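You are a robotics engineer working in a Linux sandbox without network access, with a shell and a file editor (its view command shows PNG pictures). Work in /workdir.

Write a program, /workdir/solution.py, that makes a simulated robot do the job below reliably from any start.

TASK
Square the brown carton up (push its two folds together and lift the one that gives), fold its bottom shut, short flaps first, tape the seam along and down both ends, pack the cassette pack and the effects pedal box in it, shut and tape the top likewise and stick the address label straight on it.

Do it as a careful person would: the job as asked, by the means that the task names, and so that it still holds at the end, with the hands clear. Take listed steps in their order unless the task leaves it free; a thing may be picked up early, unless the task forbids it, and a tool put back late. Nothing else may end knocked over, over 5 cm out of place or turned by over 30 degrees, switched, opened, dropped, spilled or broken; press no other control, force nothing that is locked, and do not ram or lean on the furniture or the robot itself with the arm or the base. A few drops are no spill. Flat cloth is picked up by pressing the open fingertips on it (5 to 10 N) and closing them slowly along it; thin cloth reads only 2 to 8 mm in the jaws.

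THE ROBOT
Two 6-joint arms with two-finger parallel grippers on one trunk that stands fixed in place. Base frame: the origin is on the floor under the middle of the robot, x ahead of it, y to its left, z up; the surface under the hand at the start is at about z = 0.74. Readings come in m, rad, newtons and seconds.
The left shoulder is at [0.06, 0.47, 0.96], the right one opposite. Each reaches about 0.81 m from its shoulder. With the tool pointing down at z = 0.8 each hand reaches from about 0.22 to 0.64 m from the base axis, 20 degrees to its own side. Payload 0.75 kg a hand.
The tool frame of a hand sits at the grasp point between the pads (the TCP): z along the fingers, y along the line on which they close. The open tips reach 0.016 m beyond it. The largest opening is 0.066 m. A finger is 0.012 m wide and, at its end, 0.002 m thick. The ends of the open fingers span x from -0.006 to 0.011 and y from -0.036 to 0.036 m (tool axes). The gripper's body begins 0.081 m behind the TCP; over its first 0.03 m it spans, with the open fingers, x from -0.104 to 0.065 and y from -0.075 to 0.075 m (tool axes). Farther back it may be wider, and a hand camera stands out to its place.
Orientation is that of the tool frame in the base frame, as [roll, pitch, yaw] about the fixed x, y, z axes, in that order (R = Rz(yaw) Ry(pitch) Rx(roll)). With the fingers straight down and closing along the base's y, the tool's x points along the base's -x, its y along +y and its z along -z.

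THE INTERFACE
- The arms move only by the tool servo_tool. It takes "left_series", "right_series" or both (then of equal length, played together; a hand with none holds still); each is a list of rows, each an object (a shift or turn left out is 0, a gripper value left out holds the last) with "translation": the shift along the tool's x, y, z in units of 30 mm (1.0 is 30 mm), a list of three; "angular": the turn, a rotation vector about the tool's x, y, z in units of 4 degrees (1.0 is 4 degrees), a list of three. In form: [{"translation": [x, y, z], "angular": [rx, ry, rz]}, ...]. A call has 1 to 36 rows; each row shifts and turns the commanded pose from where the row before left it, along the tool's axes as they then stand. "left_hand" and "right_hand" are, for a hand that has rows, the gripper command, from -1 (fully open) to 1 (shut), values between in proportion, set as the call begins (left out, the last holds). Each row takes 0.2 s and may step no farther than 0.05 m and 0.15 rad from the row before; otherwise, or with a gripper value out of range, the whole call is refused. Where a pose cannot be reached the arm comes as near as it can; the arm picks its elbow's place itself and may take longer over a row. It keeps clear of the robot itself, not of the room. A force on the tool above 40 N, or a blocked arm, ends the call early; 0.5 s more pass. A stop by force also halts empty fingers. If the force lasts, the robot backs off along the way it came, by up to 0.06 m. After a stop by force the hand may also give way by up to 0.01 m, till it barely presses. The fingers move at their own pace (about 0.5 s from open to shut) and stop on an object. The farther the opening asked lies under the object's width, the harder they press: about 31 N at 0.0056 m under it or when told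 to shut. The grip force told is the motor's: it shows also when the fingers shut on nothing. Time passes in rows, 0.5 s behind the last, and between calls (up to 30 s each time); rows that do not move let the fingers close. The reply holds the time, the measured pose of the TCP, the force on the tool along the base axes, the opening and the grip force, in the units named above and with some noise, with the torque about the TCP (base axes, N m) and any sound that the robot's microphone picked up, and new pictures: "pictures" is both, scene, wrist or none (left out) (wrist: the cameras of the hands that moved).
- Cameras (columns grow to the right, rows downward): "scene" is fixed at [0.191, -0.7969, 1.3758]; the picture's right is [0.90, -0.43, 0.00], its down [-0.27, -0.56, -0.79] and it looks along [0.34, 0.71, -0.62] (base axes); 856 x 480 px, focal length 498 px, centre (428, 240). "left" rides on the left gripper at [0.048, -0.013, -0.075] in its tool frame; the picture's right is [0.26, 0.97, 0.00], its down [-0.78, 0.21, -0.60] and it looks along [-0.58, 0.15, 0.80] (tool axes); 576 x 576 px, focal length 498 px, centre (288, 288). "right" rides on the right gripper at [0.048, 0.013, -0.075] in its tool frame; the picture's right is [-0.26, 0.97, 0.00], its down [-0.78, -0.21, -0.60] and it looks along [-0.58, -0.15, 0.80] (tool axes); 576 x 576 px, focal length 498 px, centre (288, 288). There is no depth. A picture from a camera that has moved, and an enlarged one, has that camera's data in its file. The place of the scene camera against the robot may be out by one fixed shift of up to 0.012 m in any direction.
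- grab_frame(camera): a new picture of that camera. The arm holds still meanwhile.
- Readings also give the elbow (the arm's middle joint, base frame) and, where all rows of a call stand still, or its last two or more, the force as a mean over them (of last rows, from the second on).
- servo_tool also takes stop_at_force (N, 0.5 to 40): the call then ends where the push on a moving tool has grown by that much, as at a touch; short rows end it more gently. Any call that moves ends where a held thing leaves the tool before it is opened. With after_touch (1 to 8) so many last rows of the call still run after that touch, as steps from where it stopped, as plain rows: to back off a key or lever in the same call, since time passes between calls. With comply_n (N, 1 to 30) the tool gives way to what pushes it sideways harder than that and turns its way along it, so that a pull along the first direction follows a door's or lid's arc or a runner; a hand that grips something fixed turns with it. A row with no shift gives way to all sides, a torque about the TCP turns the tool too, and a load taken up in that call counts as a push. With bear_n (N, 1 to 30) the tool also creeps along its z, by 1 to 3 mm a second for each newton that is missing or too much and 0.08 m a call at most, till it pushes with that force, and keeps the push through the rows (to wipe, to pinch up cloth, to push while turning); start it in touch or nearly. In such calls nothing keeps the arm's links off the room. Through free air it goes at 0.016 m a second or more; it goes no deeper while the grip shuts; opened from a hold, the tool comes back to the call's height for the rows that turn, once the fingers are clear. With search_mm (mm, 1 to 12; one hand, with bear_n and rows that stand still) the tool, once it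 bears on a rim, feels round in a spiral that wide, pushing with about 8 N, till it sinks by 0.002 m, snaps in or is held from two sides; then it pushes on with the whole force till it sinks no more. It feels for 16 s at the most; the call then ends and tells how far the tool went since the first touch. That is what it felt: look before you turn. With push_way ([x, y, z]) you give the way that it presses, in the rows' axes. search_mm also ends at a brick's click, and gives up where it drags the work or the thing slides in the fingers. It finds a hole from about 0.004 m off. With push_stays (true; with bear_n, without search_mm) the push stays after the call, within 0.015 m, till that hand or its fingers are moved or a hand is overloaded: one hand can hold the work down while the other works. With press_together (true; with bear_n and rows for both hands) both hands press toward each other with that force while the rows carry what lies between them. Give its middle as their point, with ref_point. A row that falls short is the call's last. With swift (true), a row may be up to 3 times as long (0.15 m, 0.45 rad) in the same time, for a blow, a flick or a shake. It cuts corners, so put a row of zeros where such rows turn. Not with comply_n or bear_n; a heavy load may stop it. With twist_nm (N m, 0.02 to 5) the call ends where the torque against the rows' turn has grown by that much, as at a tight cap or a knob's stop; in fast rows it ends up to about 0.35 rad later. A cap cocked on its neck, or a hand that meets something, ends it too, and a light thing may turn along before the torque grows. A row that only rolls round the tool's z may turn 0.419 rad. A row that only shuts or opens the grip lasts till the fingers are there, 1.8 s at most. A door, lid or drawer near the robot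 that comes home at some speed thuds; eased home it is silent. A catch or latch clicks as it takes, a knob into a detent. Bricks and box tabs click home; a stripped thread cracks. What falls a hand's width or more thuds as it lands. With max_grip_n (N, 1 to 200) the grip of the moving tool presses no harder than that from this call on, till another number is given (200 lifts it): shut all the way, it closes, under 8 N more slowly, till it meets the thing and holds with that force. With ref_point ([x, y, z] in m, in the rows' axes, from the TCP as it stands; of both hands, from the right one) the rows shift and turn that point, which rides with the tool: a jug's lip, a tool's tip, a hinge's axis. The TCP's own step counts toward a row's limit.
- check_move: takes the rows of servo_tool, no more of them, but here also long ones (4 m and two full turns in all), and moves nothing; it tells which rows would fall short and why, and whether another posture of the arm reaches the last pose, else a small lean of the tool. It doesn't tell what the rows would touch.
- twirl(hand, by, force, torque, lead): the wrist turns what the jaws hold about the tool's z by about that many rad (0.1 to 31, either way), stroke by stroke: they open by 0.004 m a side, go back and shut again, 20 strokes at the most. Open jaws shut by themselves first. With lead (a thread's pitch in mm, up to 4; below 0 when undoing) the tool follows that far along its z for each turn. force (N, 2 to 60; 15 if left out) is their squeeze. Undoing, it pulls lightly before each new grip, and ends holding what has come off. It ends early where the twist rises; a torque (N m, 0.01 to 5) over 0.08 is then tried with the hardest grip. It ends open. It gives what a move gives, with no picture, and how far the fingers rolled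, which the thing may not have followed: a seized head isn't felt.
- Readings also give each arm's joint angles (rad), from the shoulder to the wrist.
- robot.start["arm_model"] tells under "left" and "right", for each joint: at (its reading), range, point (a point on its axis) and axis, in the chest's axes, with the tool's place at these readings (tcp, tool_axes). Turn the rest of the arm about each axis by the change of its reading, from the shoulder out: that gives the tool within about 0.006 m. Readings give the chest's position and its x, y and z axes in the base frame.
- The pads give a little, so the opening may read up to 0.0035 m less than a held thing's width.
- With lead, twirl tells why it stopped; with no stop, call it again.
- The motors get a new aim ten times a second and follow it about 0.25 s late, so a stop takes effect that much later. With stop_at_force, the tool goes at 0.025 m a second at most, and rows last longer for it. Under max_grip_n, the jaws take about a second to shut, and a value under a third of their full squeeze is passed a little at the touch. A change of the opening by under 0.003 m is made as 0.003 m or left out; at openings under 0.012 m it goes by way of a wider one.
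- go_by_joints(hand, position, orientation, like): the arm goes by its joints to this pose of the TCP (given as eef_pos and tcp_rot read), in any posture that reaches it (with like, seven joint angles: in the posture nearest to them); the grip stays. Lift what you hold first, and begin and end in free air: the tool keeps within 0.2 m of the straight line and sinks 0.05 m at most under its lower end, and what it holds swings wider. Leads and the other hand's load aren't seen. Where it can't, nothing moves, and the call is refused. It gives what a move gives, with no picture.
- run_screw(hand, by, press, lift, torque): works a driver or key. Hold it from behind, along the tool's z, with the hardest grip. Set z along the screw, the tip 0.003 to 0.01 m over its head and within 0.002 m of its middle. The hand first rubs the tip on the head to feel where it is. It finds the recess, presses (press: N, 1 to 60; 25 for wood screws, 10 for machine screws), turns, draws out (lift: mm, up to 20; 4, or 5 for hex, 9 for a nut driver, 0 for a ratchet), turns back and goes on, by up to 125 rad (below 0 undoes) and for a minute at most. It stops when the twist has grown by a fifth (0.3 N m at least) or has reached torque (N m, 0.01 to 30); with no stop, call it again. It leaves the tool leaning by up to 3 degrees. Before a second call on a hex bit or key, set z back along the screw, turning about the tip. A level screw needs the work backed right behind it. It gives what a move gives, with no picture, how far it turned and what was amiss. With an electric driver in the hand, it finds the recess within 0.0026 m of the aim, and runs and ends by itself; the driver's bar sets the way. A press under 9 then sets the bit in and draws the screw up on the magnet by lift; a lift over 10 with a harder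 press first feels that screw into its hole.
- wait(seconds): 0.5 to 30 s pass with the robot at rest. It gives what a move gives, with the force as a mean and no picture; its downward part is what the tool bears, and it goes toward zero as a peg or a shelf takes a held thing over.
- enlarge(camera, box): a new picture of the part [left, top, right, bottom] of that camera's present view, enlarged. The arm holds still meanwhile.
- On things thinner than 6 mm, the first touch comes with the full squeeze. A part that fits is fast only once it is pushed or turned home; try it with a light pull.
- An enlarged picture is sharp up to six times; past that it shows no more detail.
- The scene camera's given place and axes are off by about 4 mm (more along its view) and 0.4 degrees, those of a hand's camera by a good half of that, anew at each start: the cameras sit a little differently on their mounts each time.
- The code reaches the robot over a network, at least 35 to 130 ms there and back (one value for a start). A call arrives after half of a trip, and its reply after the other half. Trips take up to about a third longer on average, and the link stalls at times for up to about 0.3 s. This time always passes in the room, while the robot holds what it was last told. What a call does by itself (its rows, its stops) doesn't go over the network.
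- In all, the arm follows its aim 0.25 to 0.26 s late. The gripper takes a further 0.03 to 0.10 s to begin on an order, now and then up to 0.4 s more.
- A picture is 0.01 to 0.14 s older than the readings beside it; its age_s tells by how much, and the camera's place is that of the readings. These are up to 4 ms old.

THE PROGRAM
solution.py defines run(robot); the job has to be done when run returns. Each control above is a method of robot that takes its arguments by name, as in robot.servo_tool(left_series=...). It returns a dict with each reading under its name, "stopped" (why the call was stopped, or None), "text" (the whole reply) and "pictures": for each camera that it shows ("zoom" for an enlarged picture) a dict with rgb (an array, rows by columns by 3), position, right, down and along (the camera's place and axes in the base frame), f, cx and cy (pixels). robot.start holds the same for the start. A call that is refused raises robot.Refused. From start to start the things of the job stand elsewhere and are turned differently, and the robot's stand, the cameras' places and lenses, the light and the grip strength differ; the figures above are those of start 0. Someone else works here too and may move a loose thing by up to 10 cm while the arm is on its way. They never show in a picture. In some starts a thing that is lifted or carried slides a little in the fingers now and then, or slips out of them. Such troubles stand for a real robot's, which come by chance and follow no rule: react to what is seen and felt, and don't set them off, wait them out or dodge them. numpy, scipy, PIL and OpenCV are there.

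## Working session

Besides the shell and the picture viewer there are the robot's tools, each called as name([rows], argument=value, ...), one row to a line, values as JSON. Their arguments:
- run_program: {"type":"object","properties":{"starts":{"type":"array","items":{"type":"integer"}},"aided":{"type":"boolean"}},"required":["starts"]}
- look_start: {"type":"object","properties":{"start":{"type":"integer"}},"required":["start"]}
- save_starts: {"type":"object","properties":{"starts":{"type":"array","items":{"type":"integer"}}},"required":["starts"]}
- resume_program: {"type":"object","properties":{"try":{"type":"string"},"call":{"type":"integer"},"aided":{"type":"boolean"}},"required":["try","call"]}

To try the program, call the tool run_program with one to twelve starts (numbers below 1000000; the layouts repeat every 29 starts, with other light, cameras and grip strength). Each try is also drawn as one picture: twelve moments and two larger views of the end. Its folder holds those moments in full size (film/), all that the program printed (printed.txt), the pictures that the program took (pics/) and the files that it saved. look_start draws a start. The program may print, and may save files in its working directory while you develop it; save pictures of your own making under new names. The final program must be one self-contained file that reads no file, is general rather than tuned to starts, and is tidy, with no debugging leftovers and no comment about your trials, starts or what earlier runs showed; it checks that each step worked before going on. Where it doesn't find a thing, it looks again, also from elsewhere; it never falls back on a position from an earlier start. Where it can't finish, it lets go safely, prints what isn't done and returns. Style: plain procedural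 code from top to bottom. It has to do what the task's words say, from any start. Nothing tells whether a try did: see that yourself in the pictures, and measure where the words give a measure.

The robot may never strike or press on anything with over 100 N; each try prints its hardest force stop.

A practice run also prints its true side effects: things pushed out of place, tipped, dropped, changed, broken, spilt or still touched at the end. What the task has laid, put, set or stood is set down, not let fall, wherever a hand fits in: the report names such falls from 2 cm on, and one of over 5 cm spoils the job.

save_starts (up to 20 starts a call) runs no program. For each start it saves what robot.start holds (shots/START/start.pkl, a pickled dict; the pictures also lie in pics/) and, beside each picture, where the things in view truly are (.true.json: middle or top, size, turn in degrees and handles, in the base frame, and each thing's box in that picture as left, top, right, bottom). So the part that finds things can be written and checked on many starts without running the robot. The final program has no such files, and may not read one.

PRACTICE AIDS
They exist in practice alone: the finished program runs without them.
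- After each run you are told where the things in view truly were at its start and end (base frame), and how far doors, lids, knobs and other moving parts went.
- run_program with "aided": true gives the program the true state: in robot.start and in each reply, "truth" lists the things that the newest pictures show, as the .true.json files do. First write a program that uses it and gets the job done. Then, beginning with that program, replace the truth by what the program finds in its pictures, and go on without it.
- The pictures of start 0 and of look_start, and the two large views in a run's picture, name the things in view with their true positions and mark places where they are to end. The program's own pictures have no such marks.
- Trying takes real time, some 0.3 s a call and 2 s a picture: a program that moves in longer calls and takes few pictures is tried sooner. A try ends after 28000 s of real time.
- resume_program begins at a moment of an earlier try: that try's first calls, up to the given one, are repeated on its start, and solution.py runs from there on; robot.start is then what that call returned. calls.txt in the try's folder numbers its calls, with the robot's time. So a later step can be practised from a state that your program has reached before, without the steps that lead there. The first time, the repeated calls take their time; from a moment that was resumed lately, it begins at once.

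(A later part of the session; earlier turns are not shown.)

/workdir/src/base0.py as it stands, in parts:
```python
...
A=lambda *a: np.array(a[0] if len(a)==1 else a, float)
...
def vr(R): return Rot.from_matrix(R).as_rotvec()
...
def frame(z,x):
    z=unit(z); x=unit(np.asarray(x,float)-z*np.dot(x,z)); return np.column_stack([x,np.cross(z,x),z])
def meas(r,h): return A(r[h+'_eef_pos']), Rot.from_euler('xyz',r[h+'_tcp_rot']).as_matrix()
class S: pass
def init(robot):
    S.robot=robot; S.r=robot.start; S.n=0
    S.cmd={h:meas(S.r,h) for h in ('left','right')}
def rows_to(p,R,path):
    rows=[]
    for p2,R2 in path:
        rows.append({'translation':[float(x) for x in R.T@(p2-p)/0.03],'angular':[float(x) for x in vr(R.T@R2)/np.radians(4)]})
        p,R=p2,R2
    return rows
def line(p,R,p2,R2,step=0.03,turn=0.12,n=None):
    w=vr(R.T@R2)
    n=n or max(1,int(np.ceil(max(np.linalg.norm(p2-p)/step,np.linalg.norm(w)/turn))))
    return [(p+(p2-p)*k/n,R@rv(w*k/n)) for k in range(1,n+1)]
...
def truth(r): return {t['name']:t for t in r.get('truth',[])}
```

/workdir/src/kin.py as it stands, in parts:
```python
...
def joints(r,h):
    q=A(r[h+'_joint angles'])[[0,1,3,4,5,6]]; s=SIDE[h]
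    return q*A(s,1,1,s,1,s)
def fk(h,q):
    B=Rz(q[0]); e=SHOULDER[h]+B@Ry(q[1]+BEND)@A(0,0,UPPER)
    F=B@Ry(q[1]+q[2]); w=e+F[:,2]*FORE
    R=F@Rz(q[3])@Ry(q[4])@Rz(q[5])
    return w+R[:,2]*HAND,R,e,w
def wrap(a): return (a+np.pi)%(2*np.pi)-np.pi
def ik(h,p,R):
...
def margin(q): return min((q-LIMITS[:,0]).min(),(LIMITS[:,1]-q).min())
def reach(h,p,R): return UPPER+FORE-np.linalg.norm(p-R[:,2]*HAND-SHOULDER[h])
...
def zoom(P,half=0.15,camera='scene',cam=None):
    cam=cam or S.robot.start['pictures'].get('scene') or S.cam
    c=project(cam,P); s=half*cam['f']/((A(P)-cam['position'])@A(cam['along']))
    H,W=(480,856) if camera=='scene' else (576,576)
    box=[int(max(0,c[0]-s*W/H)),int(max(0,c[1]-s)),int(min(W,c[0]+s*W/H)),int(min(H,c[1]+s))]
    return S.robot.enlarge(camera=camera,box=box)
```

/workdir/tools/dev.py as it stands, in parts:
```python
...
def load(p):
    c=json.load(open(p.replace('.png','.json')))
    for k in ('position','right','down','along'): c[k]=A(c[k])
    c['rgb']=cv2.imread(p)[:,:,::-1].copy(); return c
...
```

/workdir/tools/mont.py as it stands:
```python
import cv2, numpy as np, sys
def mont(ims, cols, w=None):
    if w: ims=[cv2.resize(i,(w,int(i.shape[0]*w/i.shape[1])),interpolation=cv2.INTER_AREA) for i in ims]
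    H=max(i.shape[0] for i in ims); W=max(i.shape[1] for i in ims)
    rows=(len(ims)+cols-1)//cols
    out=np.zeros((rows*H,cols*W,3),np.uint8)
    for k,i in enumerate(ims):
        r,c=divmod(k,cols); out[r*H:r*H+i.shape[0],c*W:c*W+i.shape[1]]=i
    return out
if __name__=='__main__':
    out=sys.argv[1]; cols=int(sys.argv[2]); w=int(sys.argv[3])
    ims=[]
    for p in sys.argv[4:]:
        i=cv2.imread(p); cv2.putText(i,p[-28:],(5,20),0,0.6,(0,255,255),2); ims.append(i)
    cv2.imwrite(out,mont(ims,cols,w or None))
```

View /workdir/view/a.png

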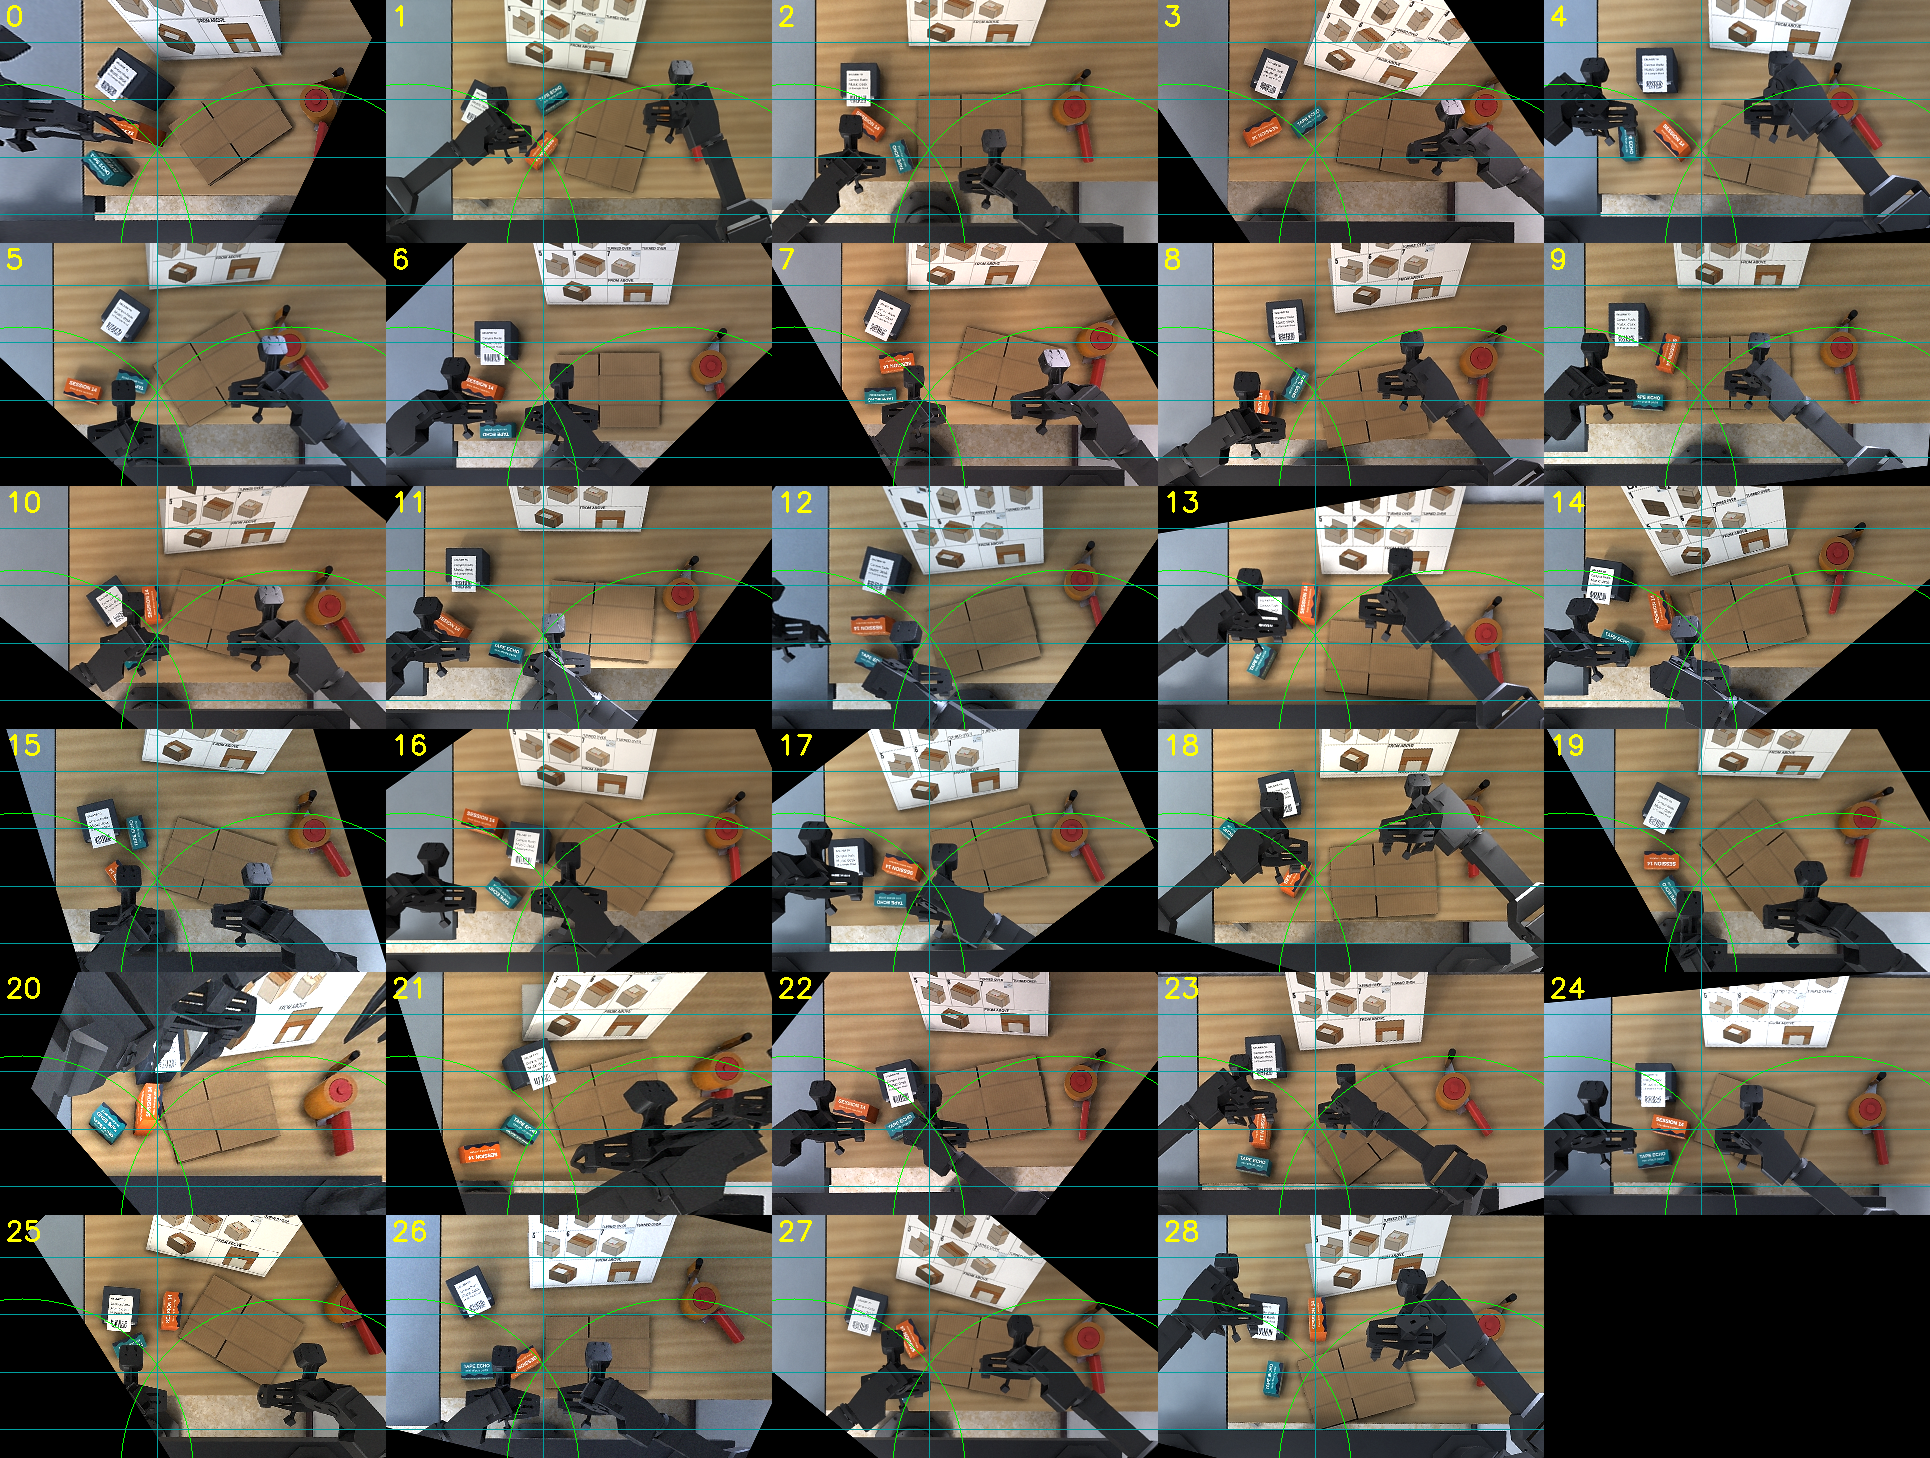

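```bash
cd /workdir; cat > src/mot0.py <<'E'
HANDS=('left','right')
UP=A(0,0,1)
DOWN=frame([0,0,-1],[-1,0,0])
def play(left=None,right=None,lg=None,rg=None,**kw):
    paths={h:list(p) for h,p in (('left',left),('right',right)) if p}
    n=max(len(p) for p in paths.values())
    for h,p in paths.items():
        p+= [p[-1]]*(n-len(p))
        for pp,RR in p:
            s=ik(h,pp,RR)
            if not s or max(margin(q) for q in s)<0: print('UNREACHABLE',h,pp,RR[:,2],reach(h,pp,RR),s); break
    pics=kw.pop('pictures',None)
    for i in range(0,n,36):
        a={}
        for h,g in (('left',lg),('right',rg)):
            if h in paths:
                a[h+'_series']=rows_to(*S.cmd[h],paths[h][i:i+36])
                if g is not None: a[h+'_hand']=g
        if pics and i+36>=n: a['pictures']=pics
        S.r=S.robot.servo_tool(**a,**kw); S.n+=1
        for h in paths: S.cmd[h]=paths[h][i:i+36][-1]
        if S.r['stopped']:
            print('STOPPED',S.r['stopped'])
            for h in paths: S.cmd[h]=meas(S.r,h)
            break
    return S.r
def path(h,*way,step=0.03,turn=0.12):
    p,R=S.cmd[h]; out=[]
    for w in way:
        p2,R2=w if isinstance(w,tuple) else (w,R)
        out+=line(p,R,A(p2),R2,step,turn); p,R=A(p2),R2
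    return out
def mv(h,*way,grip=None,step=0.03,turn=0.12,**kw):
    return play(**{h:path(h,*way,step=step,turn=turn),h[0]+'g':grip},**kw)
def settle(h,n=1):
    p,R=S.cmd[h]
    for k in range(n):
        S.cmd[h]=meas(S.r,h); mv(h,(p,R))
def jpath(h,p2,R2,flip=None):
    q=joints(S.r,h); p,R=S.cmd[h]
    q=min(ik(h,p,R),key=lambda s:np.abs(wrap(s-q)).sum())
    s=[x for x in ik(h,A(p2),R2) if margin(x)>0]
    q2=min(s,key=lambda s:np.abs(s-q).sum()) if flip is None else ik(h,A(p2),R2)[flip]
    n=2
    while True:
        out=[fk(h,q+(q2-q)*k/n)[:2] for k in range(n+1)]
        if all(np.linalg.norm(a[0]-b[0])<0.04 and np.linalg.norm(vr(a[1].T@b[1]))<0.13 for a,b in zip(out,out[1:])) and np.abs(q2-q).max()/n<0.2: return out[1:]
        n+=1
def jmv(h,p2,R2,grip=None,flip=None,**kw): return play(**{h:jpath(h,p2,R2,flip),h[0]+'g':grip},**kw)
def sh(h,tag=''):
    r=S.r; p,R=meas(r,h); pc,Rc=S.cmd[h]
    print(f'[{S.n}]',tag,h[0],'p',p.round(3),'err',((p-pc)*1000).round(1),np.degrees(vr(R@Rc.T)).round(1),'F',r[h+'_contact_force'],'w',r[h+'_width'],r[h+'_gripper_force'])
def tr(r,names=('brown carton',)):
    T=truth(r); s=''
    for n in names:
        if n in T: t=T[n]; s+=f"{n} {t['centre']} yaw {t['yaw']} tilt {t['tilt']} | "
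    for n,t in sorted(T.items()):
        if 'now' in t: w=n.split()[2:]; s+=''.join(x[0] for x in w[:2])+f"={t['now']:.0f} "
    print('   T:',s); return T
def snap(P,half=0.2,names=('brown carton',)):
    r=zoom(P,half,cam=S.cam); S.n+=1; return tr(r,names)
def pic(c):
    r=S.robot.grab_frame(camera=c); S.n+=1
    if c=='scene': S.cam=r['pictures']['scene']
    return r
def opening(w): return float(np.clip(1-2*w/0.066,-1,1))
E
cat > exp/e3.py <<'E'
def run(robot):
    init(robot); S.cam=robot.start['pictures']['scene']
    T=truth(robot.start); c=A(T['brown carton']['centre']); a=np.radians(T['brown carton']['yaw']); u=A(np.cos(a),np.sin(a),0); v=A(-u[1],u[0],0); c[2]=0.74
    t=np.radians(40)
    Rl=frame(u*0.5+v*0.2-UP*0.8,-v); 
    zr=-u*np.cos(t)-UP*np.sin(t); Rr=frame(zr,-v)
    pl=c-u*0.113-v*0.02-Rl[:,2]*0.016
    low=Rr[:,1]*np.sign(-Rr[2,1])*0.034+Rr[:,2]*0.016
    tip=c+u*0.275
    play(left=jpath('left',pl+UP*0.12,Rl),right=jpath('right',tip-low+UP*0.1,Rr),lg=1,rg=-1)
    mv('left',pl+UP*0.03); settle('left'); sh('left')
    mv('right',tip-low+UP*0.03); settle('right'); sh('right')
    mv('left',pl-UP*0.015,stop_at_force=4,step=0.004); sh('left')
    mv('right',tip-low-UP*0.015,stop_at_force=4,step=0.004); sh('right')
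    snap(c+u*0.07)
    z=S.cmd['right'][0][2]+low[2]
    tip=c+u*0.243; tip[2]=z
    mv('right',tip-low,step=0.008); sh('right'); sh('left'); snap(c+u*0.07)
    for a0,a1 in ((0,20),(20,50),(50,90),(90,115)):
        P=[]
        for a in np.radians(np.arange(a0+5,a1+1,5)):
            P.append((c+u*0.105+UP*(z-0.74)+0.135*(u*np.cos(a)+UP*np.sin(a))-low,Rr))
        play(right=P); sh('right'); sh('left'); snap(c+u*0.07)
    P=[]
    for a in np.radians(np.arange(110,59,-5)):
        P.append((c+u*0.105+UP*(z-0.74)+0.135*(u*np.cos(a)+UP*np.sin(a))-low,Rr))
    play(right=P); sh('right'); sh('left'); snap(c+u*0.07)
    mv('right',S.cmd['right'][0]+u*0.12); snap(c+u*0.07)
    robot.wait(seconds=10); snap(c+u*0.07)
E
cat > mk.sh <<'E'
#!/bin/bash
cat src/base0.py src/kin.py src/mot0.py "$@" > solution.py; python3 -m py_compile solution.py
E
chmod +x mk.sh; ./mk.sh exp/e3.py
```

```text
(no output)
```

run_program(starts=[9], aided=true)

```text
start 9: the program ran to its end; ended at 34 s after 24 calls; force stops 0; side effects: none; picture: runs/007_start9/film.png
truly, at the start (base frame, m): brown carton middle [0.49, -0.055, 0.742], turned -90.0 degrees; cassette pack middle [0.548, 0.108, 0.775], turned 164.0 degrees; brown carton inside top [0.445, -0.055, 0.818], turned -90.0 degrees; effects pedal box middle [0.387, 0.18, 0.764], turned -94.0 degrees; address label middle [0.62, 0.24, 0.815], turned -90.0 degrees; brown carton back bottom flap middle [0.401, -0.205, 0.751], turned to 0.0 degrees (shut 90.0, open 0.0); brown carton front bottom flap middle [0.401, -0.055, 0.742], turned to 0.0 degrees (shut 90.0, open 0.0); brown carton back wall middle [0.49, -0.205, 0.751], turned to 178.0 degrees (shut 90.0, open 0.0); brown carton left bottom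 flap middle [0.405, -0.025, 0.748], turned to 0.0 degrees (shut 90.0, open 0.0); brown carton left wall middle [0.49, -0.025, 0.748], turned to 2.0 degrees (shut 90.0, open 0.0); brown carton back top flap middle [0.579, -0.205, 0.751], turned to 0.0 degrees (shut 90.0, open 0.0); brown carton front top flap middle [0.579, -0.055, 0.742], turned to 0.0 degrees (shut 90.0, open 0.0); brown carton left top flap middle [0.575, -0.025, 0.748], turned to 0.0 degrees (shut 90.0, open 0.0); label feeder middle [0.646, 0.24, 0.777], turned -90.0 degrees; red tape gun middle [0.529, -0.486, 0.769], turned 10.0 degrees
truly, at the end (base frame, m): brown carton middle [0.49, -0.055, 0.742], turned -90.0 degrees; cassette pack middle [0.548, 0.108, 0.775], turned 164.0 degrees; brown carton inside top [0.445, -0.055, 0.818], turned -90.0 degrees; effects pedal box middle [0.387, 0.18, 0.764], turned -94.0 degrees; address label middle [0.62, 0.24, 0.815], turned -90.0 degrees; brown carton left wall middle [0.49, -0.025, 0.748], turned to 2.0 degrees (shut 90.0, open 0.0); brown carton left bottom flap middle [0.405, -0.025, 0.748], turned to 0.0 degrees (shut 90.0, open 0.0); brown carton front bottom flap middle [0.401, -0.055, 0.742], turned to 0.0 degrees (shut 90.0, open 0.0); brown carton left top flap middle [0.575, -0.025, 0.748], turned to 0.0 degrees (shut 90.0, open 0.0); brown carton front top flap middle [0.579, -0.055, 0.742], turned to 0.0 degrees (shut 90.0, open 0.0); brown carton right wall middle [0.49, -0.235, 0.744], turned to 2.0 degrees (shut 90.0, open 0.0); red tape gun middle [0.529, -0.486, 0.769], turned 10.0 degrees; brown carton back wall middle [0.49, -0.205, 0.751], turned to 178.0 degrees (shut 90.0, open 0.0); brown carton right top flap middle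 [0.575, -0.235, 0.744], turned to -0.0 degrees (shut 90.0, open 0.0); brown carton back top flap middle [0.579, -0.205, 0.751], turned to 0.0 degrees (shut 90.0, open 0.0); brown carton back bottom flap middle [0.401, -0.205, 0.751], turned to 0.0 degrees (shut 90.0, open 0.0)
truly, parts that move: brown carton back bottom flap turns from 90 (shut) to 0 (open) degrees: 0 at the start, 0 to 0 on the way, 0 at the end; brown carton front bottom flap turns from 90 (shut) to 0 (open) degrees: 0 at the start, 0 to 0 on the way, 0 at the end; brown carton back wall turns from 90 (shut) to 0 (open) degrees: 178 at the start, 178 to 178 on the way, 178 at the end; brown carton left bottom flap turns from 90 (shut) to 0 (open) degrees: 0 at the start, 0 to 0 on the way, 0 at the end; brown carton left wall turns from 90 (shut) to 0 (open) degrees: 2 at the start, 2 to 2 on the way, 2 at the end; brown carton back top flap turns from 90 (shut) to 0 (open) degrees: 0 at the start, 0 to 0 on the way, 0 at the end; brown carton front top flap turns from 90 (shut) to 0 (open) degrees: 0 at the start, 0 to 0 on the way, 0 at the end; brown carton left top flap turns from 90 (shut) to 0 (open) degrees: 0 at the start, 0 to 0 on the way, 0 at the end
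's line, as far along as the tool got
[6]  l p [0.466 0.068 0.758] err [0. 0. 0.] [0. 0. 0.] F [0.9, -2.2, 3.6] w 0.0 25.7
STOPPED stopped in row 4 (right hand): the force on the tool changed by as much as was asked; the commanded pose now lies on the row's line, as far along as the tool got
[7]  r p [ 0.488 -0.32   0.799] err [0. 0. 0.] [0. 0. 0.] F [-1.2, 0.0, -1.1] w 0.066 0.2
   T: brown carton [0.49, -0.055, 0.742] yaw -90.0 tilt 0 | bb=0 bt=0 bw=178 fb=0 ft=0 lb=0 lt=0 lw=2 
[9]  r p [ 0.488 -0.29   0.801] err [-1.8 -2.1  2.1] [-0.   0.1  0.2] F [-3.1, 0.1, 1.4] w 0.066 0.1
[9]  l p [0.465 0.069 0.758] err [-0.8  0.8  0.1] [0.3 0.3 0.2] F [0.1, -1.1, 0.9] w 0.0 25.9
   T: brown carton [0.49, -0.055, 0.742] yaw -90.0 tilt 0 | bb=0 bt=0 bw=178 fb=0 ft=0 lb=0 lt=0 lw=2 
[11]  r p [ 0.49  -0.279  0.838] err [ 0.2 -1.9 -7. ] [-0.2  0.7 -0.3] F [2.7, -0.1, -2.8] w 0.066 0.0
[11]  l p [0.465 0.069 0.758] err [-0.8  0.8  0.1] [0.3 0.3 0.3] F [0.3, -0.5, 0.0] w 0.0 25.6
   T: brown carton [0.49, -0.055, 0.742] yaw -90.0 tilt 0 | bb=0 bt=0 bw=178 fb=0 ft=0 lb=0 lt=0 lw=2 
[13]  r p [ 0.487 -0.24   0.892] err [ -3.1  -2.8 -10.6] [-0.4  1.2 -0.2] F [-0.5, -0.1, -2.8] w 0.066 0.1
[13]  l p [0.465 0.069 0.758] err [-0.8  0.8  0.1] [0.3 0.3 0.3] F [0.4, -0.6, 1.4] w 0.0 25.7
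   T: brown carton [0.49, -0.055, 0.742] yaw -90.0 tilt 0 | bb=0 bt=0 bw=178 fb=0 ft=0 lb=0 lt=0 lw=2 
[15]  r p [ 0.488 -0.153  0.938] err [-2.4 -2.3  3.7] [-0.3 -0.4  0.1] F [-4.5, -2.4, 0.4] w 0.066 0.0
[15]  l p [0.465 0.069 0.758] err [-0.8  0.8  0.1] [0.3 0.3 0.3] F [-0.4, 0.1, 0.8] w 0.0 26.0
   T: brown carton [0.49, -0.055, 0.742] yaw -90.0 tilt 0 | bb=0 bt=0 bw=178 fb=0 ft=0 lb=0 lt=0 lw=2 
[17]  r p [ 0.489 -0.096  0.928] err [-1.2 -3.   6.5] [-0.3 -0.8  0.1] F [-5.3, -3.7, 0.4] w 0.066 0.1
[17]  l p [0.465 0.069 0.758] err [-0.8  0.8  0.1] [0.3 0.3 0.3] F [-0.6, -0.6, -0.3] w 0.0 25.3
   T: brown carton [0.49, -0.055, 0.742] yaw -90.0 tilt 0 | bb=0 bt=0 bw=178 fb=0 ft=0 lb=0 lt=0 lw=2 
[19]  r p [ 0.491 -0.217  0.91 ] err [ 0.6  0.8 -5.7] [-0.7  0.3 -0.1] F [6.3, 1.8, -1.1] w 0.066 0.0
[19]  l p [0.465 0.069 0.758] err [-0.8  0.8  0.1] [0.3 0.3 0.3] F [0.5, -0.3, 0.9] w 0.0 25.9
   T: brown carton [0.49, -0.055, 0.742] yaw -90.0 tilt 0 | bb=0 bt=0 bw=178 fb=0 ft=0 lb=0 lt=0 lw=2 
   T: brown carton [0.49, -0.055, 0.742] yaw -90.0 tilt 0 | bb=0 bt=0 bw=178 fb=0 ft=0 lb=0 lt=0 lw=2 
   T: brown carton [0.49, -0.055, 0.742] yaw -90.0 tilt 0 | bb=0 bt=0 bw=178 fb=0 ft=0 lb=0 lt=0 lw=2
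```

```bash
cd /workdir; cat > tools/last.sh <<'E'
#!/bin/bash
# usage: last.sh [cols] [width] [pattern]
d=$(ls -d /workdir/runs/*/ | sort | tail -1); echo $d; cat $d/printed.txt | cut -c1-260
python3 /workdir/tools/mont.py /workdir/view/a.png ${1:-3} ${2:-600} $(ls $d/pics/*.png | grep -v '/000_' | grep -E "${3:-png}")
E
chmod +x tools/last.sh; tools/last.sh
```

```text
/workdir/runs/007_start9/
[3]  l p [0.468 0.066 0.783] err [ 0.9 -0.1 -0.5] [-0.2 -0.2 -0.2] F [1.4, -1.5, 2.1] w 0.0 25.8
[5]  r p [ 0.489 -0.32   0.805] err [-0.6  0.5 -1.6] [0.2 0.1 0. ] F [0.6, -0.4, 0.9] w 0.066 0.1
STOPPED stopped in row 9 (left hand): the force on the tool changed by as much as was asked; the commanded pose now lies on the row's line, as far along as the tool got
[6]  l p [0.466 0.068 0.758] err [0. 0. 0.] [0. 0. 0.] F [0.9, -2.2, 3.6] w 0.0 25.7
STOPPED stopped in row 4 (right hand): the force on the tool changed by as much as was asked; the commanded pose now lies on the row's line, as far along as the tool got
[7]  r p [ 0.488 -0.32   0.799] err [0. 0. 0.] [0. 0. 0.] F [-1.2, 0.0, -1.1] w 0.066 0.2
   T: brown carton [0.49, -0.055, 0.742] yaw -90.0 tilt 0 | bb=0 bt=0 bw=178 fb=0 ft=0 lb=0 lt=0 lw=2 
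[9]  r p [ 0.488 -0.29   0.801] err [-1.8 -2.1  2.1] [-0.   0.1  0.2] F [-3.1, 0.1, 1.4] w 0.066 0.1
[9]  l p [0.465 0.069 0.758] err [-0.8  0.8  0.1] [0.3 0.3 0.2] F [0.1, -1.1, 0.9] w 0.0 25.9
   T: brown carton [0.49, -0.055, 0.742] yaw -90.0 tilt 0 | bb=0 bt=0 bw=178 fb=0 ft=0 lb=0 lt=0 lw=2 
[11]  r p [ 0.49  -0.279  0.838] err [ 0.2 -1.9 -7. ] [-0.2  0.7 -0.3] F [2.7, -0.1, -2.8] w 0.066 0.0
[11]  l p [0.465 0.069 0.758] err [-0.8  0.8  0.1] [0.3 0.3 0.3] F [0.3, -0.5, 0.0] w 0.0 25.6
   T: brown carton [0.49, -0.055, 0.742] yaw -90.0 tilt 0 | bb=0 bt=0 bw=178 fb=0 ft=0 lb=0 lt=0 lw=2 
[13]  r p [ 0.487 -0.24   0.892] err [ -3.1  -2.8 -10.6] [-0.4  1.2 -0.2] F [-0.5, -0.1, -2.8] w 0.066 0.1
[13]  l p [0.465 0.069 0.758] err [-0.8  0.8  0.1] [0.3 0.3 0.3] F [0.4, -0.6, 1.4] w 0.0 25.7
   T: brown carton [0.49, -0.055, 0.742] yaw -90.0 tilt 0 | bb=0 bt=0 bw=178 fb=0 ft=0 lb=0 lt=0 lw=2 
[15]  r p [ 0.488 -0.153  0.938] err [-2.4 -2.3  3.7] [-0.3 -0.4  0.1] F [-4.5, -2.4, 0.4] w 0.066 0.0
[15]  l p [0.465 0.069 0.758] err [-0.8  0.8  0.1] [0.3 0.3 0.3] F [-0.4, 0.1, 0.8] w 0.0 26.0
   T: brown carton [0.49, -0.055, 0.742] yaw -90.0 tilt 0 | bb=0 bt=0 bw=178 fb=0 ft=0 lb=0 lt=0 lw=2 
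[17]  r p [ 0.489 -0.096  0.928] err [-1.2 -3.   6.5] [-0.3 -0.8  0.1] F [-5.3, -3.7, 0.4] w 0.066 0.1
[17]  l p [0.465 0.069 0.758] err [-0.8  0.8  0.1] [0.3 0.3 0.3] F [-0.6, -0.6, -0.3] w 0.0 25.3
   T: brown carton [0.49, -0.055, 0.742] yaw -90.0 tilt 0 | bb=0 bt=0 bw=178 fb=0 ft=0 lb=0 lt=0 lw=2 
[19]  r p [ 0.491 -0.217  0.91 ] err [ 0.6  0.8 -5.7] [-0.7  0.3 -0.1] F [6.3, 1.8, -1.1] w 0.066 0.0
[19]  l p [0.465 0.069 0.758] err [-0.8  0.8  0.1] [0.3 0.3 0.3] F [0.5, -0.3, 0.9] w 0.0 25.9
   T: brown carton [0.49, -0.055, 0.742] yaw -90.0 tilt 0 | bb=0 bt=0 bw=178 fb=0 ft=0 lb=0 lt=0 lw=2 
   T: brown carton [0.49, -0.055, 0.742] yaw -90.0 tilt 0 | bb=0 bt=0 bw=178 fb=0 ft=0 lb=0 lt=0 lw=2 
   T: brown carton [0.49, -0.055, 0.742] yaw -90.0 tilt 0 | bb=0 bt=0 bw=178 fb=0 ft=0 lb=0 lt=0 lw=2 
```

View /workdir/view/a.png

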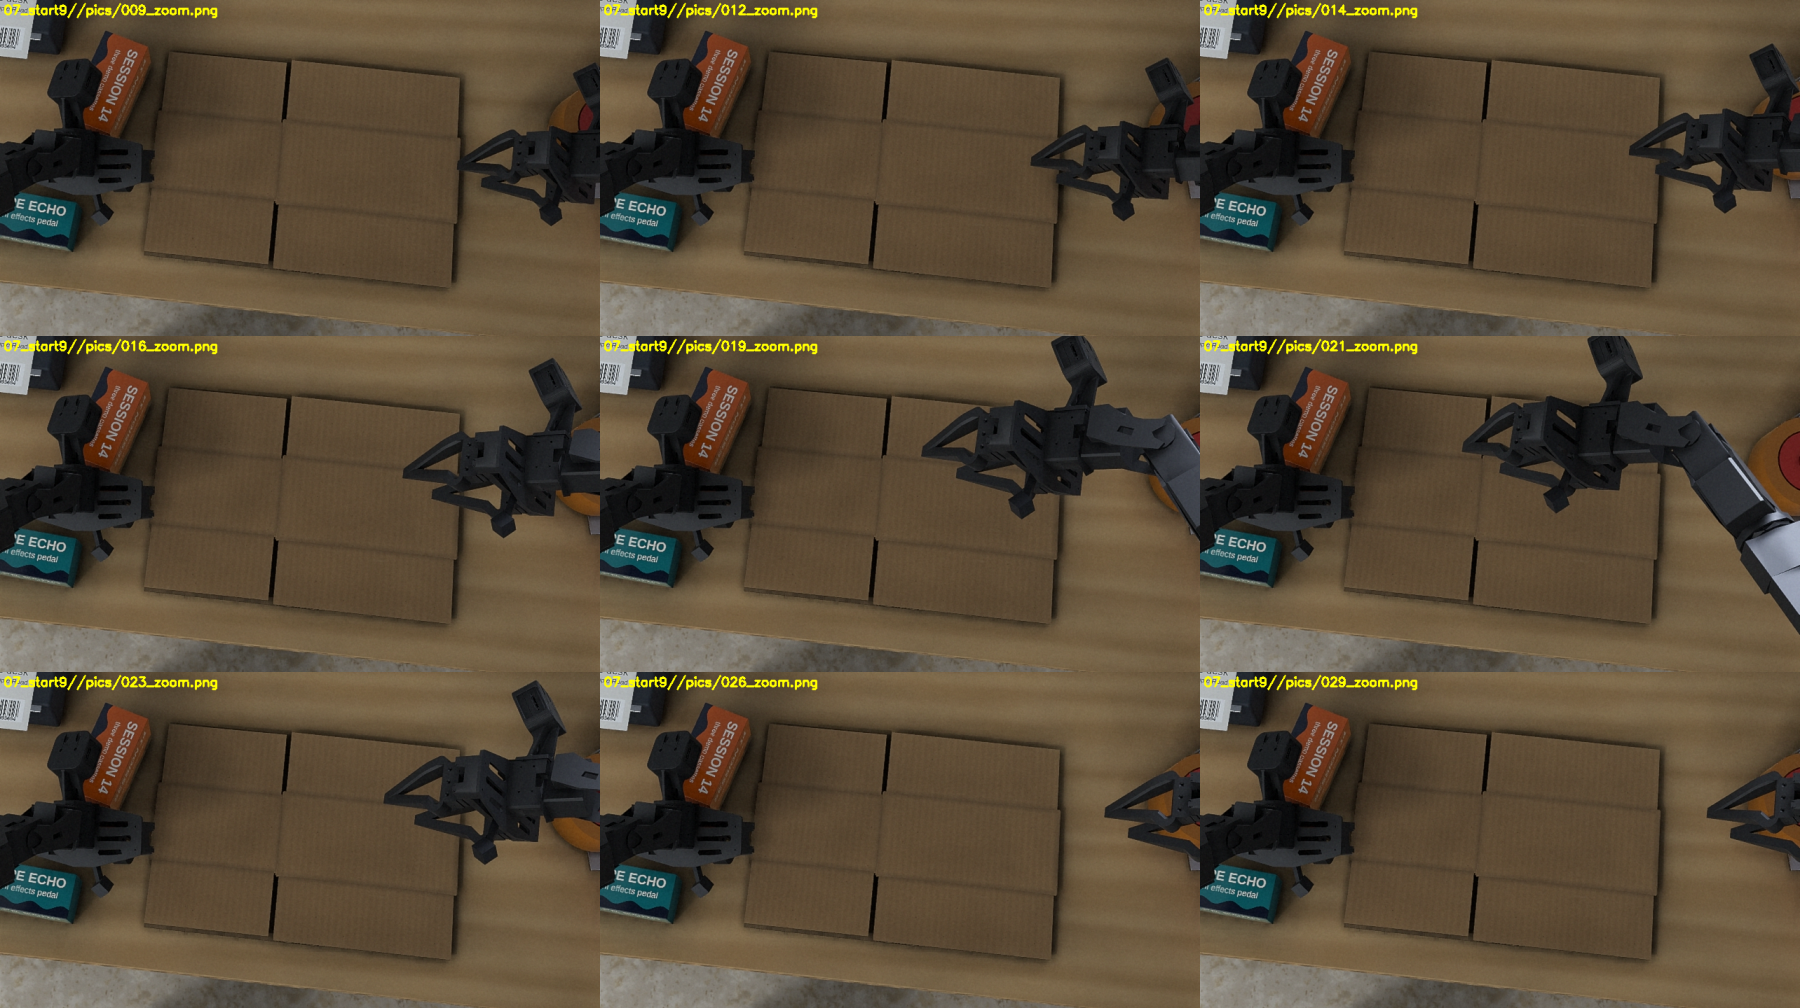

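```bash
cd /workdir; python3 - <<'E'
s=open('src/base0.py').read()
s+='''
_f=open('log.txt','w',buffering=1); _print=print
def print(*a,**k): _print(*a,file=_f,**k)
'''
open('src/log.py','w').write(s[s.index("_f=open"):])
E
sed -i 's#src/base0.py#src/base0.py src/log.py#' mk.sh; sed -i 's#cat $d/printed.txt#cat $d/printed.txt $d/log.txt#' tools/last.sh
sed -i "s/print('STOPPED',S.r\['stopped'\])/print('STOPPED',S.r['stopped'][:90])/" src/mot0.py
cat > exp/e3.py <<'E'
def run(robot):
    init(robot); S.cam=pickle.load(open('/workdir/shots/9/start.pkl','rb'))['pictures']['scene']
    c=A(0.49,-0.055,0.74); a=np.radians(-90); u=A(np.cos(a),np.sin(a),0); v=A(-u[1],u[0],0)
    t=np.radians(40)
    zr=-u*np.cos(t)-UP*np.sin(t); Rr=frame(zr,-v)
    low=Rr[:,1]*np.sign(-Rr[2,1])*0.034+Rr[:,2]*0.016
    for k in range(9):
        mv('right',S.cmd['right'][0]-UP*0.004); sh('right',str((meas(S.r,'right')[0]+low)[2].round(4)))
    for k in range(2):
        mv('right',S.cmd['right'][0]+UP*0.004); sh('right',str((meas(S.r,'right')[0]+low)[2].round(4)))
    snap(c+u*0.07)
    z=(meas(S.r,'right')[0]+low)[2]
    tip=c+u*0.243; tip[2]=z
    mv('right',tip-low,step=0.008); sh('right'); sh('left'); snap(c+u*0.07)
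    for a0,a1 in ((0,20),(20,50),(50,90),(90,115)):
        P=[]
        for a in np.radians(np.arange(a0+5,a1+1,5)):
            P.append((c+u*0.105+UP*(z-0.74)+0.135*(u*np.cos(a)+UP*np.sin(a))-low,Rr))
        play(right=P); sh('right'); sh('left'); snap(c+u*0.07)
    P=[]
    for a in np.radians(np.arange(110,59,-5)):
        P.append((c+u*0.105+UP*(z-0.74)+0.135*(u*np.cos(a)+UP*np.sin(a))-low,Rr))
    play(right=P); sh('right'); sh('left'); snap(c+u*0.07)
    mv('right',S.cmd['right'][0]+u*0.12); snap(c+u*0.07)
    robot.wait(seconds=10); snap(c+u*0.07)
E
sed -i "s#pickle.load(open('/workdir/shots/9/start.pkl','rb'))\['pictures'\]\['scene'\]#robot.grab_frame(camera='scene')['pictures']['scene']#" exp/e3.py
./mk.sh exp/e3.py; cat runs/007_start9/calls.txt | head -9
```

```text
1 2.4 s servo_tool
2 3.8 s servo_tool
3 4.6 s servo_tool
4 5.8 s servo_tool
5 6.7 s servo_tool
6 9.0 s servo_tool
7 10.3 s servo_tool
8 10.4 s enlarge
9 11.8 s servo_tool
```

resume_program(try="007_start9", call=7, aided=true)

```text
start 9: the program ran to its end; ended at 43 s after 29 calls; force stops 0; side effects: none; picture: runs/008_start9/film.png
truly, at the start (base frame, m): brown carton middle [0.49, -0.055, 0.742], turned -90.0 degrees; cassette pack middle [0.548, 0.108, 0.775], turned 164.0 degrees; brown carton inside top [0.445, -0.055, 0.818], turned -90.0 degrees; effects pedal box middle [0.387, 0.18, 0.764], turned -94.0 degrees; address label middle [0.62, 0.24, 0.815], turned -90.0 degrees; brown carton back bottom flap middle [0.401, -0.205, 0.751], turned to 0.0 degrees (shut 90.0, open 0.0); brown carton front bottom flap middle [0.401, -0.055, 0.742], turned to 0.0 degrees (shut 90.0, open 0.0); brown carton back wall middle [0.49, -0.205, 0.751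], turned to 178.0 degrees (shut 90.0, open 0.0); brown carton left bottom flap middle [0.405, -0.025, 0.748], turned to 0.0 degrees (shut 90.0, open 0.0); brown carton left wall middle [0.49, -0.025, 0.748], turned to 2.0 degrees (shut 90.0, open 0.0); brown carton back top flap middle [0.579, -0.205, 0.751], turned to 0.0 degrees (shut 90.0, open 0.0); brown carton front top flap middle [0.579, -0.055, 0.742], turned to 0.0 degrees (shut 90.0, open 0.0); brown carton left top flap middle [0.575, -0.025, 0.748], turned to 0.0 degrees (shut 90.0, open 0.0); label feeder middle [0.646, 0.24, 0.777], turned -90.0 degrees; red tape gun middle [0.529, -0.486, 0.769], turned 10.0 degrees
truly, at the end (base frame, m): brown carton middle [0.495, -0.051, 0.742], turned -87.0 degrees; cassette pack middle [0.545, 0.117, 0.775], turned 170.0 degrees; brown carton inside top [0.45, -0.053, 0.818], turned -87.0 degrees; effects pedal box middle [0.387, 0.18, 0.764], turned -94.0 degrees; address label middle [0.62, 0.24, 0.815], turned -90.0 degrees; brown carton left wall middle [0.493, -0.02, 0.748], turned to 2.0 degrees (shut 90.0, open 0.0); brown carton left bottom flap middle [0.409, -0.024, 0.748], turned to 0.2 degrees (shut 90.0, open 0.0); brown carton front bottom flap middle [0.406, -0.055, 0.742], turned to 0.0 degrees (shut 90.0, open 0.0); brown carton left top flap middle [0.578, -0.016, 0.748], turned to 0.4 degrees (shut 90.0, open 0.0); brown carton front top flap middle [0.584, -0.046, 0.742], turned to 0.0 degrees (shut 90.0, open 0.0); brown carton right wall middle [0.503, -0.231, 0.744], turned to 2.0 degrees (shut 90.0, open 0.0); red tape gun middle [0.529, -0.486, 0.769], turned 10.0 degrees; brown carton right bottom flap middle [0.418, -0.234, 0.744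], turned to -0.0 degrees (shut 90.0, open 0.0); brown carton back wall middle [0.502, -0.2, 0.751], turned to 178.0 degrees (shut 90.0, open 0.0); brown carton right top flap middle [0.588, -0.226, 0.744], turned to -0.0 degrees (shut 90.0, open 0.0); brown carton back bottom flap middle [0.413, -0.204, 0.751], turned to 0.4 degrees (shut 90.0, open 0.0)
truly, parts that move: brown carton back bottom flap turns from 90 (shut) to 0 (open) degrees: 0 at the start, 0 to 0.4 on the way, 0.4 at the end; brown carton front bottom flap turns from 90 (shut) to 0 (open) degrees: 0 at the start, 0 to 0 on the way, 0 at the end; brown carton back wall turns from 90 (shut) to 0 (open) degrees: 178 at the start, 178 to 178 on the way, 178 at the end; brown carton left bottom flap turns from 90 (shut) to 0 (open) degrees: 0 at the start, 0 to 0.2 on the way, 0.2 at the end; brown carton left wall turns from 90 (shut) to 0 (open) degrees: 2 at the start, 2 to 2 on the way, 2 at the end; brown carton back top flap turns from 90 (shut) to 0 (open) degrees: 0 at the start, 0 to 0.4 on the way, 0.4 at the end; brown carton front top flap turns from 90 (shut) to 0 (open) degrees: 0 at the start, 0 to 0 on the way, 0 at the end; brown carton left top flap turns from 90 (shut) to 0 (open) degrees: 0 at the start, 0 to 0.4 on the way, 0.4 at the end
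```

```bash
cd /workdir; tools/last.sh 3 600 zoom
```

```text
/workdir/runs/008_start9/
[1] 0.7628 r p [ 0.488 -0.32   0.799] err [0.1 0.  4.2] [ 0.  -0.1  0.1] F [-1.3, -0.4, 0.1] w 0.066 0.0
[2] 0.763 r p [ 0.488 -0.32   0.799] err [0.4 0.1 8.4] [ 0.1 -0.6  0.3] F [-3.6, -0.6, 2.2] w 0.066 0.0
[3] 0.7595 r p [ 0.489 -0.32   0.796] err [1.6 0.2 8.9] [ 0.1 -0.5  0.2] F [-4.0, -0.5, 2.0] w 0.066 0.1
[4] 0.7554 r p [ 0.489 -0.32   0.792] err [1.5 0.1 8.8] [ 0.1 -0.6  0.2] F [-4.3, -0.2, 2.3] w 0.066 0.1
[5] 0.7515 r p [ 0.489 -0.32   0.788] err [1.6 0.2 8.9] [ 0.1 -0.6  0.2] F [-4.0, -0.6, 2.1] w 0.066 0.1
[6] 0.7472 r p [ 0.489 -0.32   0.784] err [1.1 0.3 8.6] [ 0.1 -0.6  0.2] F [-4.2, -0.5, 3.0] w 0.066 0.0
[7] 0.7425 r p [ 0.488 -0.32   0.779] err [0.8 0.3 7.9] [ 0.1 -0.6  0.3] F [-4.0, 0.3, 3.0] w 0.066 0.0
[8] 0.7396 r p [ 0.489 -0.32   0.776] err [1.3 0.3 9. ] [ 0.1 -0.5  0.1] F [-5.5, -0.1, 4.4] w 0.066 0.0
[9] 0.7392 r p [ 0.489 -0.32   0.776] err [ 1.7  0.1 12.6] [ 0.2 -0.6  0.1] F [-8.9, -1.6, 9.8] w 0.0653 0.1
[10] 0.7393 r p [ 0.489 -0.32   0.776] err [1.7 0.1 8.7] [ 0.2 -0.6  0.1] F [-6.3, -1.0, 6.4] w 0.0655 0.1
[11] 0.7393 r p [ 0.489 -0.32   0.776] err [1.7 0.1 4.7] [ 0.2 -0.5  0. ] F [0.4, -0.5, 2.4] w 0.0655 0.0
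   T: brown carton [0.49, -0.055, 0.742] yaw -90.0 tilt 0 | bb=0 bt=0 bw=178 fb=0 ft=0 lb=0 lt=0 lw=2 
[13]  r p [ 0.487 -0.291  0.776] err [-2.6 -2.5 -0.1] [ 0.1 -0.1  0.2] F [-3.1, -0.9, 0.2] w 0.066 0.1
[13]  l p [0.466 0.069 0.758] err [-0.1  0.   0. ] [ 0.  -0.   0.1] F [-0.3, 0.0, 1.9] w 0.0 25.7
   T: brown carton [0.49, -0.053, 0.742] yaw -90.0 tilt 0 | bb=0 bt=0 bw=178 fb=0 ft=0 lb=0 lt=0 lw=2 
[15]  r p [ 0.491 -0.28   0.814] err [ 1.1 -3.1 -8.3] [-0.2  0.2 -0.4] F [5.3, -0.7, -3.4] w 0.066 0.0
[15]  l p [0.466 0.069 0.758] err [-0.1  0.   0. ] [ 0.  -0.   0.1] F [-1.0, 0.7, 1.1] w 0.0 26.0
   T: brown carton [0.491, -0.047, 0.754] yaw -89.0 tilt 7 | bb=0 bt=0 bw=178 fb=0 ft=0 lb=0 lt=0 lw=2 
[17]  r p [ 0.485 -0.24   0.869] err [ -4.9  -3.  -10.4] [-0.3  1.2 -0.1] F [0.2, -1.2, -3.6] w 0.066 0.1
[17]  l p [0.466 0.069 0.758] err [-0.1  0.1  0. ] [ 0.  -0.   0.1] F [-1.2, -0.3, -0.1] w 0.0 25.3
   T: brown carton [0.491, -0.043, 0.775] yaw -89.0 tilt 18 | bb=0 bt=0 bw=178 fb=-0 ft=-0 lb=0 lt=0 lw=2 rb=-0 rt=-0 
[19]  r p [ 0.497 -0.163  0.912] err [  6.8 -13.    1.7] [-0.6 -0.9 -0.8] F [-1.8, -10.0, 3.6] w 0.066 0.1
[19]  l p [0.466 0.07  0.758] err [0.3 1.1 0.1] [0.2 0.1 0.1] F [-2.6, 2.6, 4.2] w 0.0 25.5
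   T: brown carton [0.496, -0.031, 0.796] yaw -86.0 tilt 31 | bb=0 bt=0 bw=178 fb=-0 ft=-0 lb=0 lt=0 lw=2 rb=-0 rt=-0 rw=2 
[21]  r p [ 0.535 -0.153  0.924] err [ 45. -60.  26.] [-0.5 -5.6 -4.9] F [-0.3, -33.5, 18.3] w 0.066 0.3
[21]  l p [0.466 0.071 0.758] err [ 0.8  2.6 -0.3] [-0.   0.6  0.9] F [-4.4, 7.4, 6.1] w 0.0 25.5
   T: brown carton [0.506, -0.024, 0.799] yaw -80.0 tilt 33 | bb=0 bt=0 bw=178 fb=-0 ft=-0 lb=0 lt=0 lw=2 rb=-0 rt=-0 rw=2 
[23]  r p [ 0.49  -0.217  0.886] err [ 0.4  0.5 -6.8] [-0.6  0.2  0. ] F [4.9, 1.8, -2.5] w 0.066 0.0
[23]  l p [0.465 0.07  0.758] err [-0.5  1.2  0.2] [0.  0.3 0.2] F [-0.1, 0.5, 0.1] w 0.0 26.3
   T: brown carton [0.496, -0.038, 0.782] yaw -87.0 tilt 23 | bb=0 bt=0 bw=178 fb=-0 ft=-0 lb=0 lt=0 lw=2 rb=-0 rt=-0 rw=2 
   T: brown carton [0.495, -0.051, 0.742] yaw -87.0 tilt 0 | bb=0 bt=0 bw=178 fb=0 ft=0 lb=0 lt=0 lw=2 
   T: brown carton [0.495, -0.051, 0.742] yaw -87.0 tilt 0 | bb=0 bt=0 bw=178 fb=0 ft=0 lb=0 lt=0 lw=2 
```

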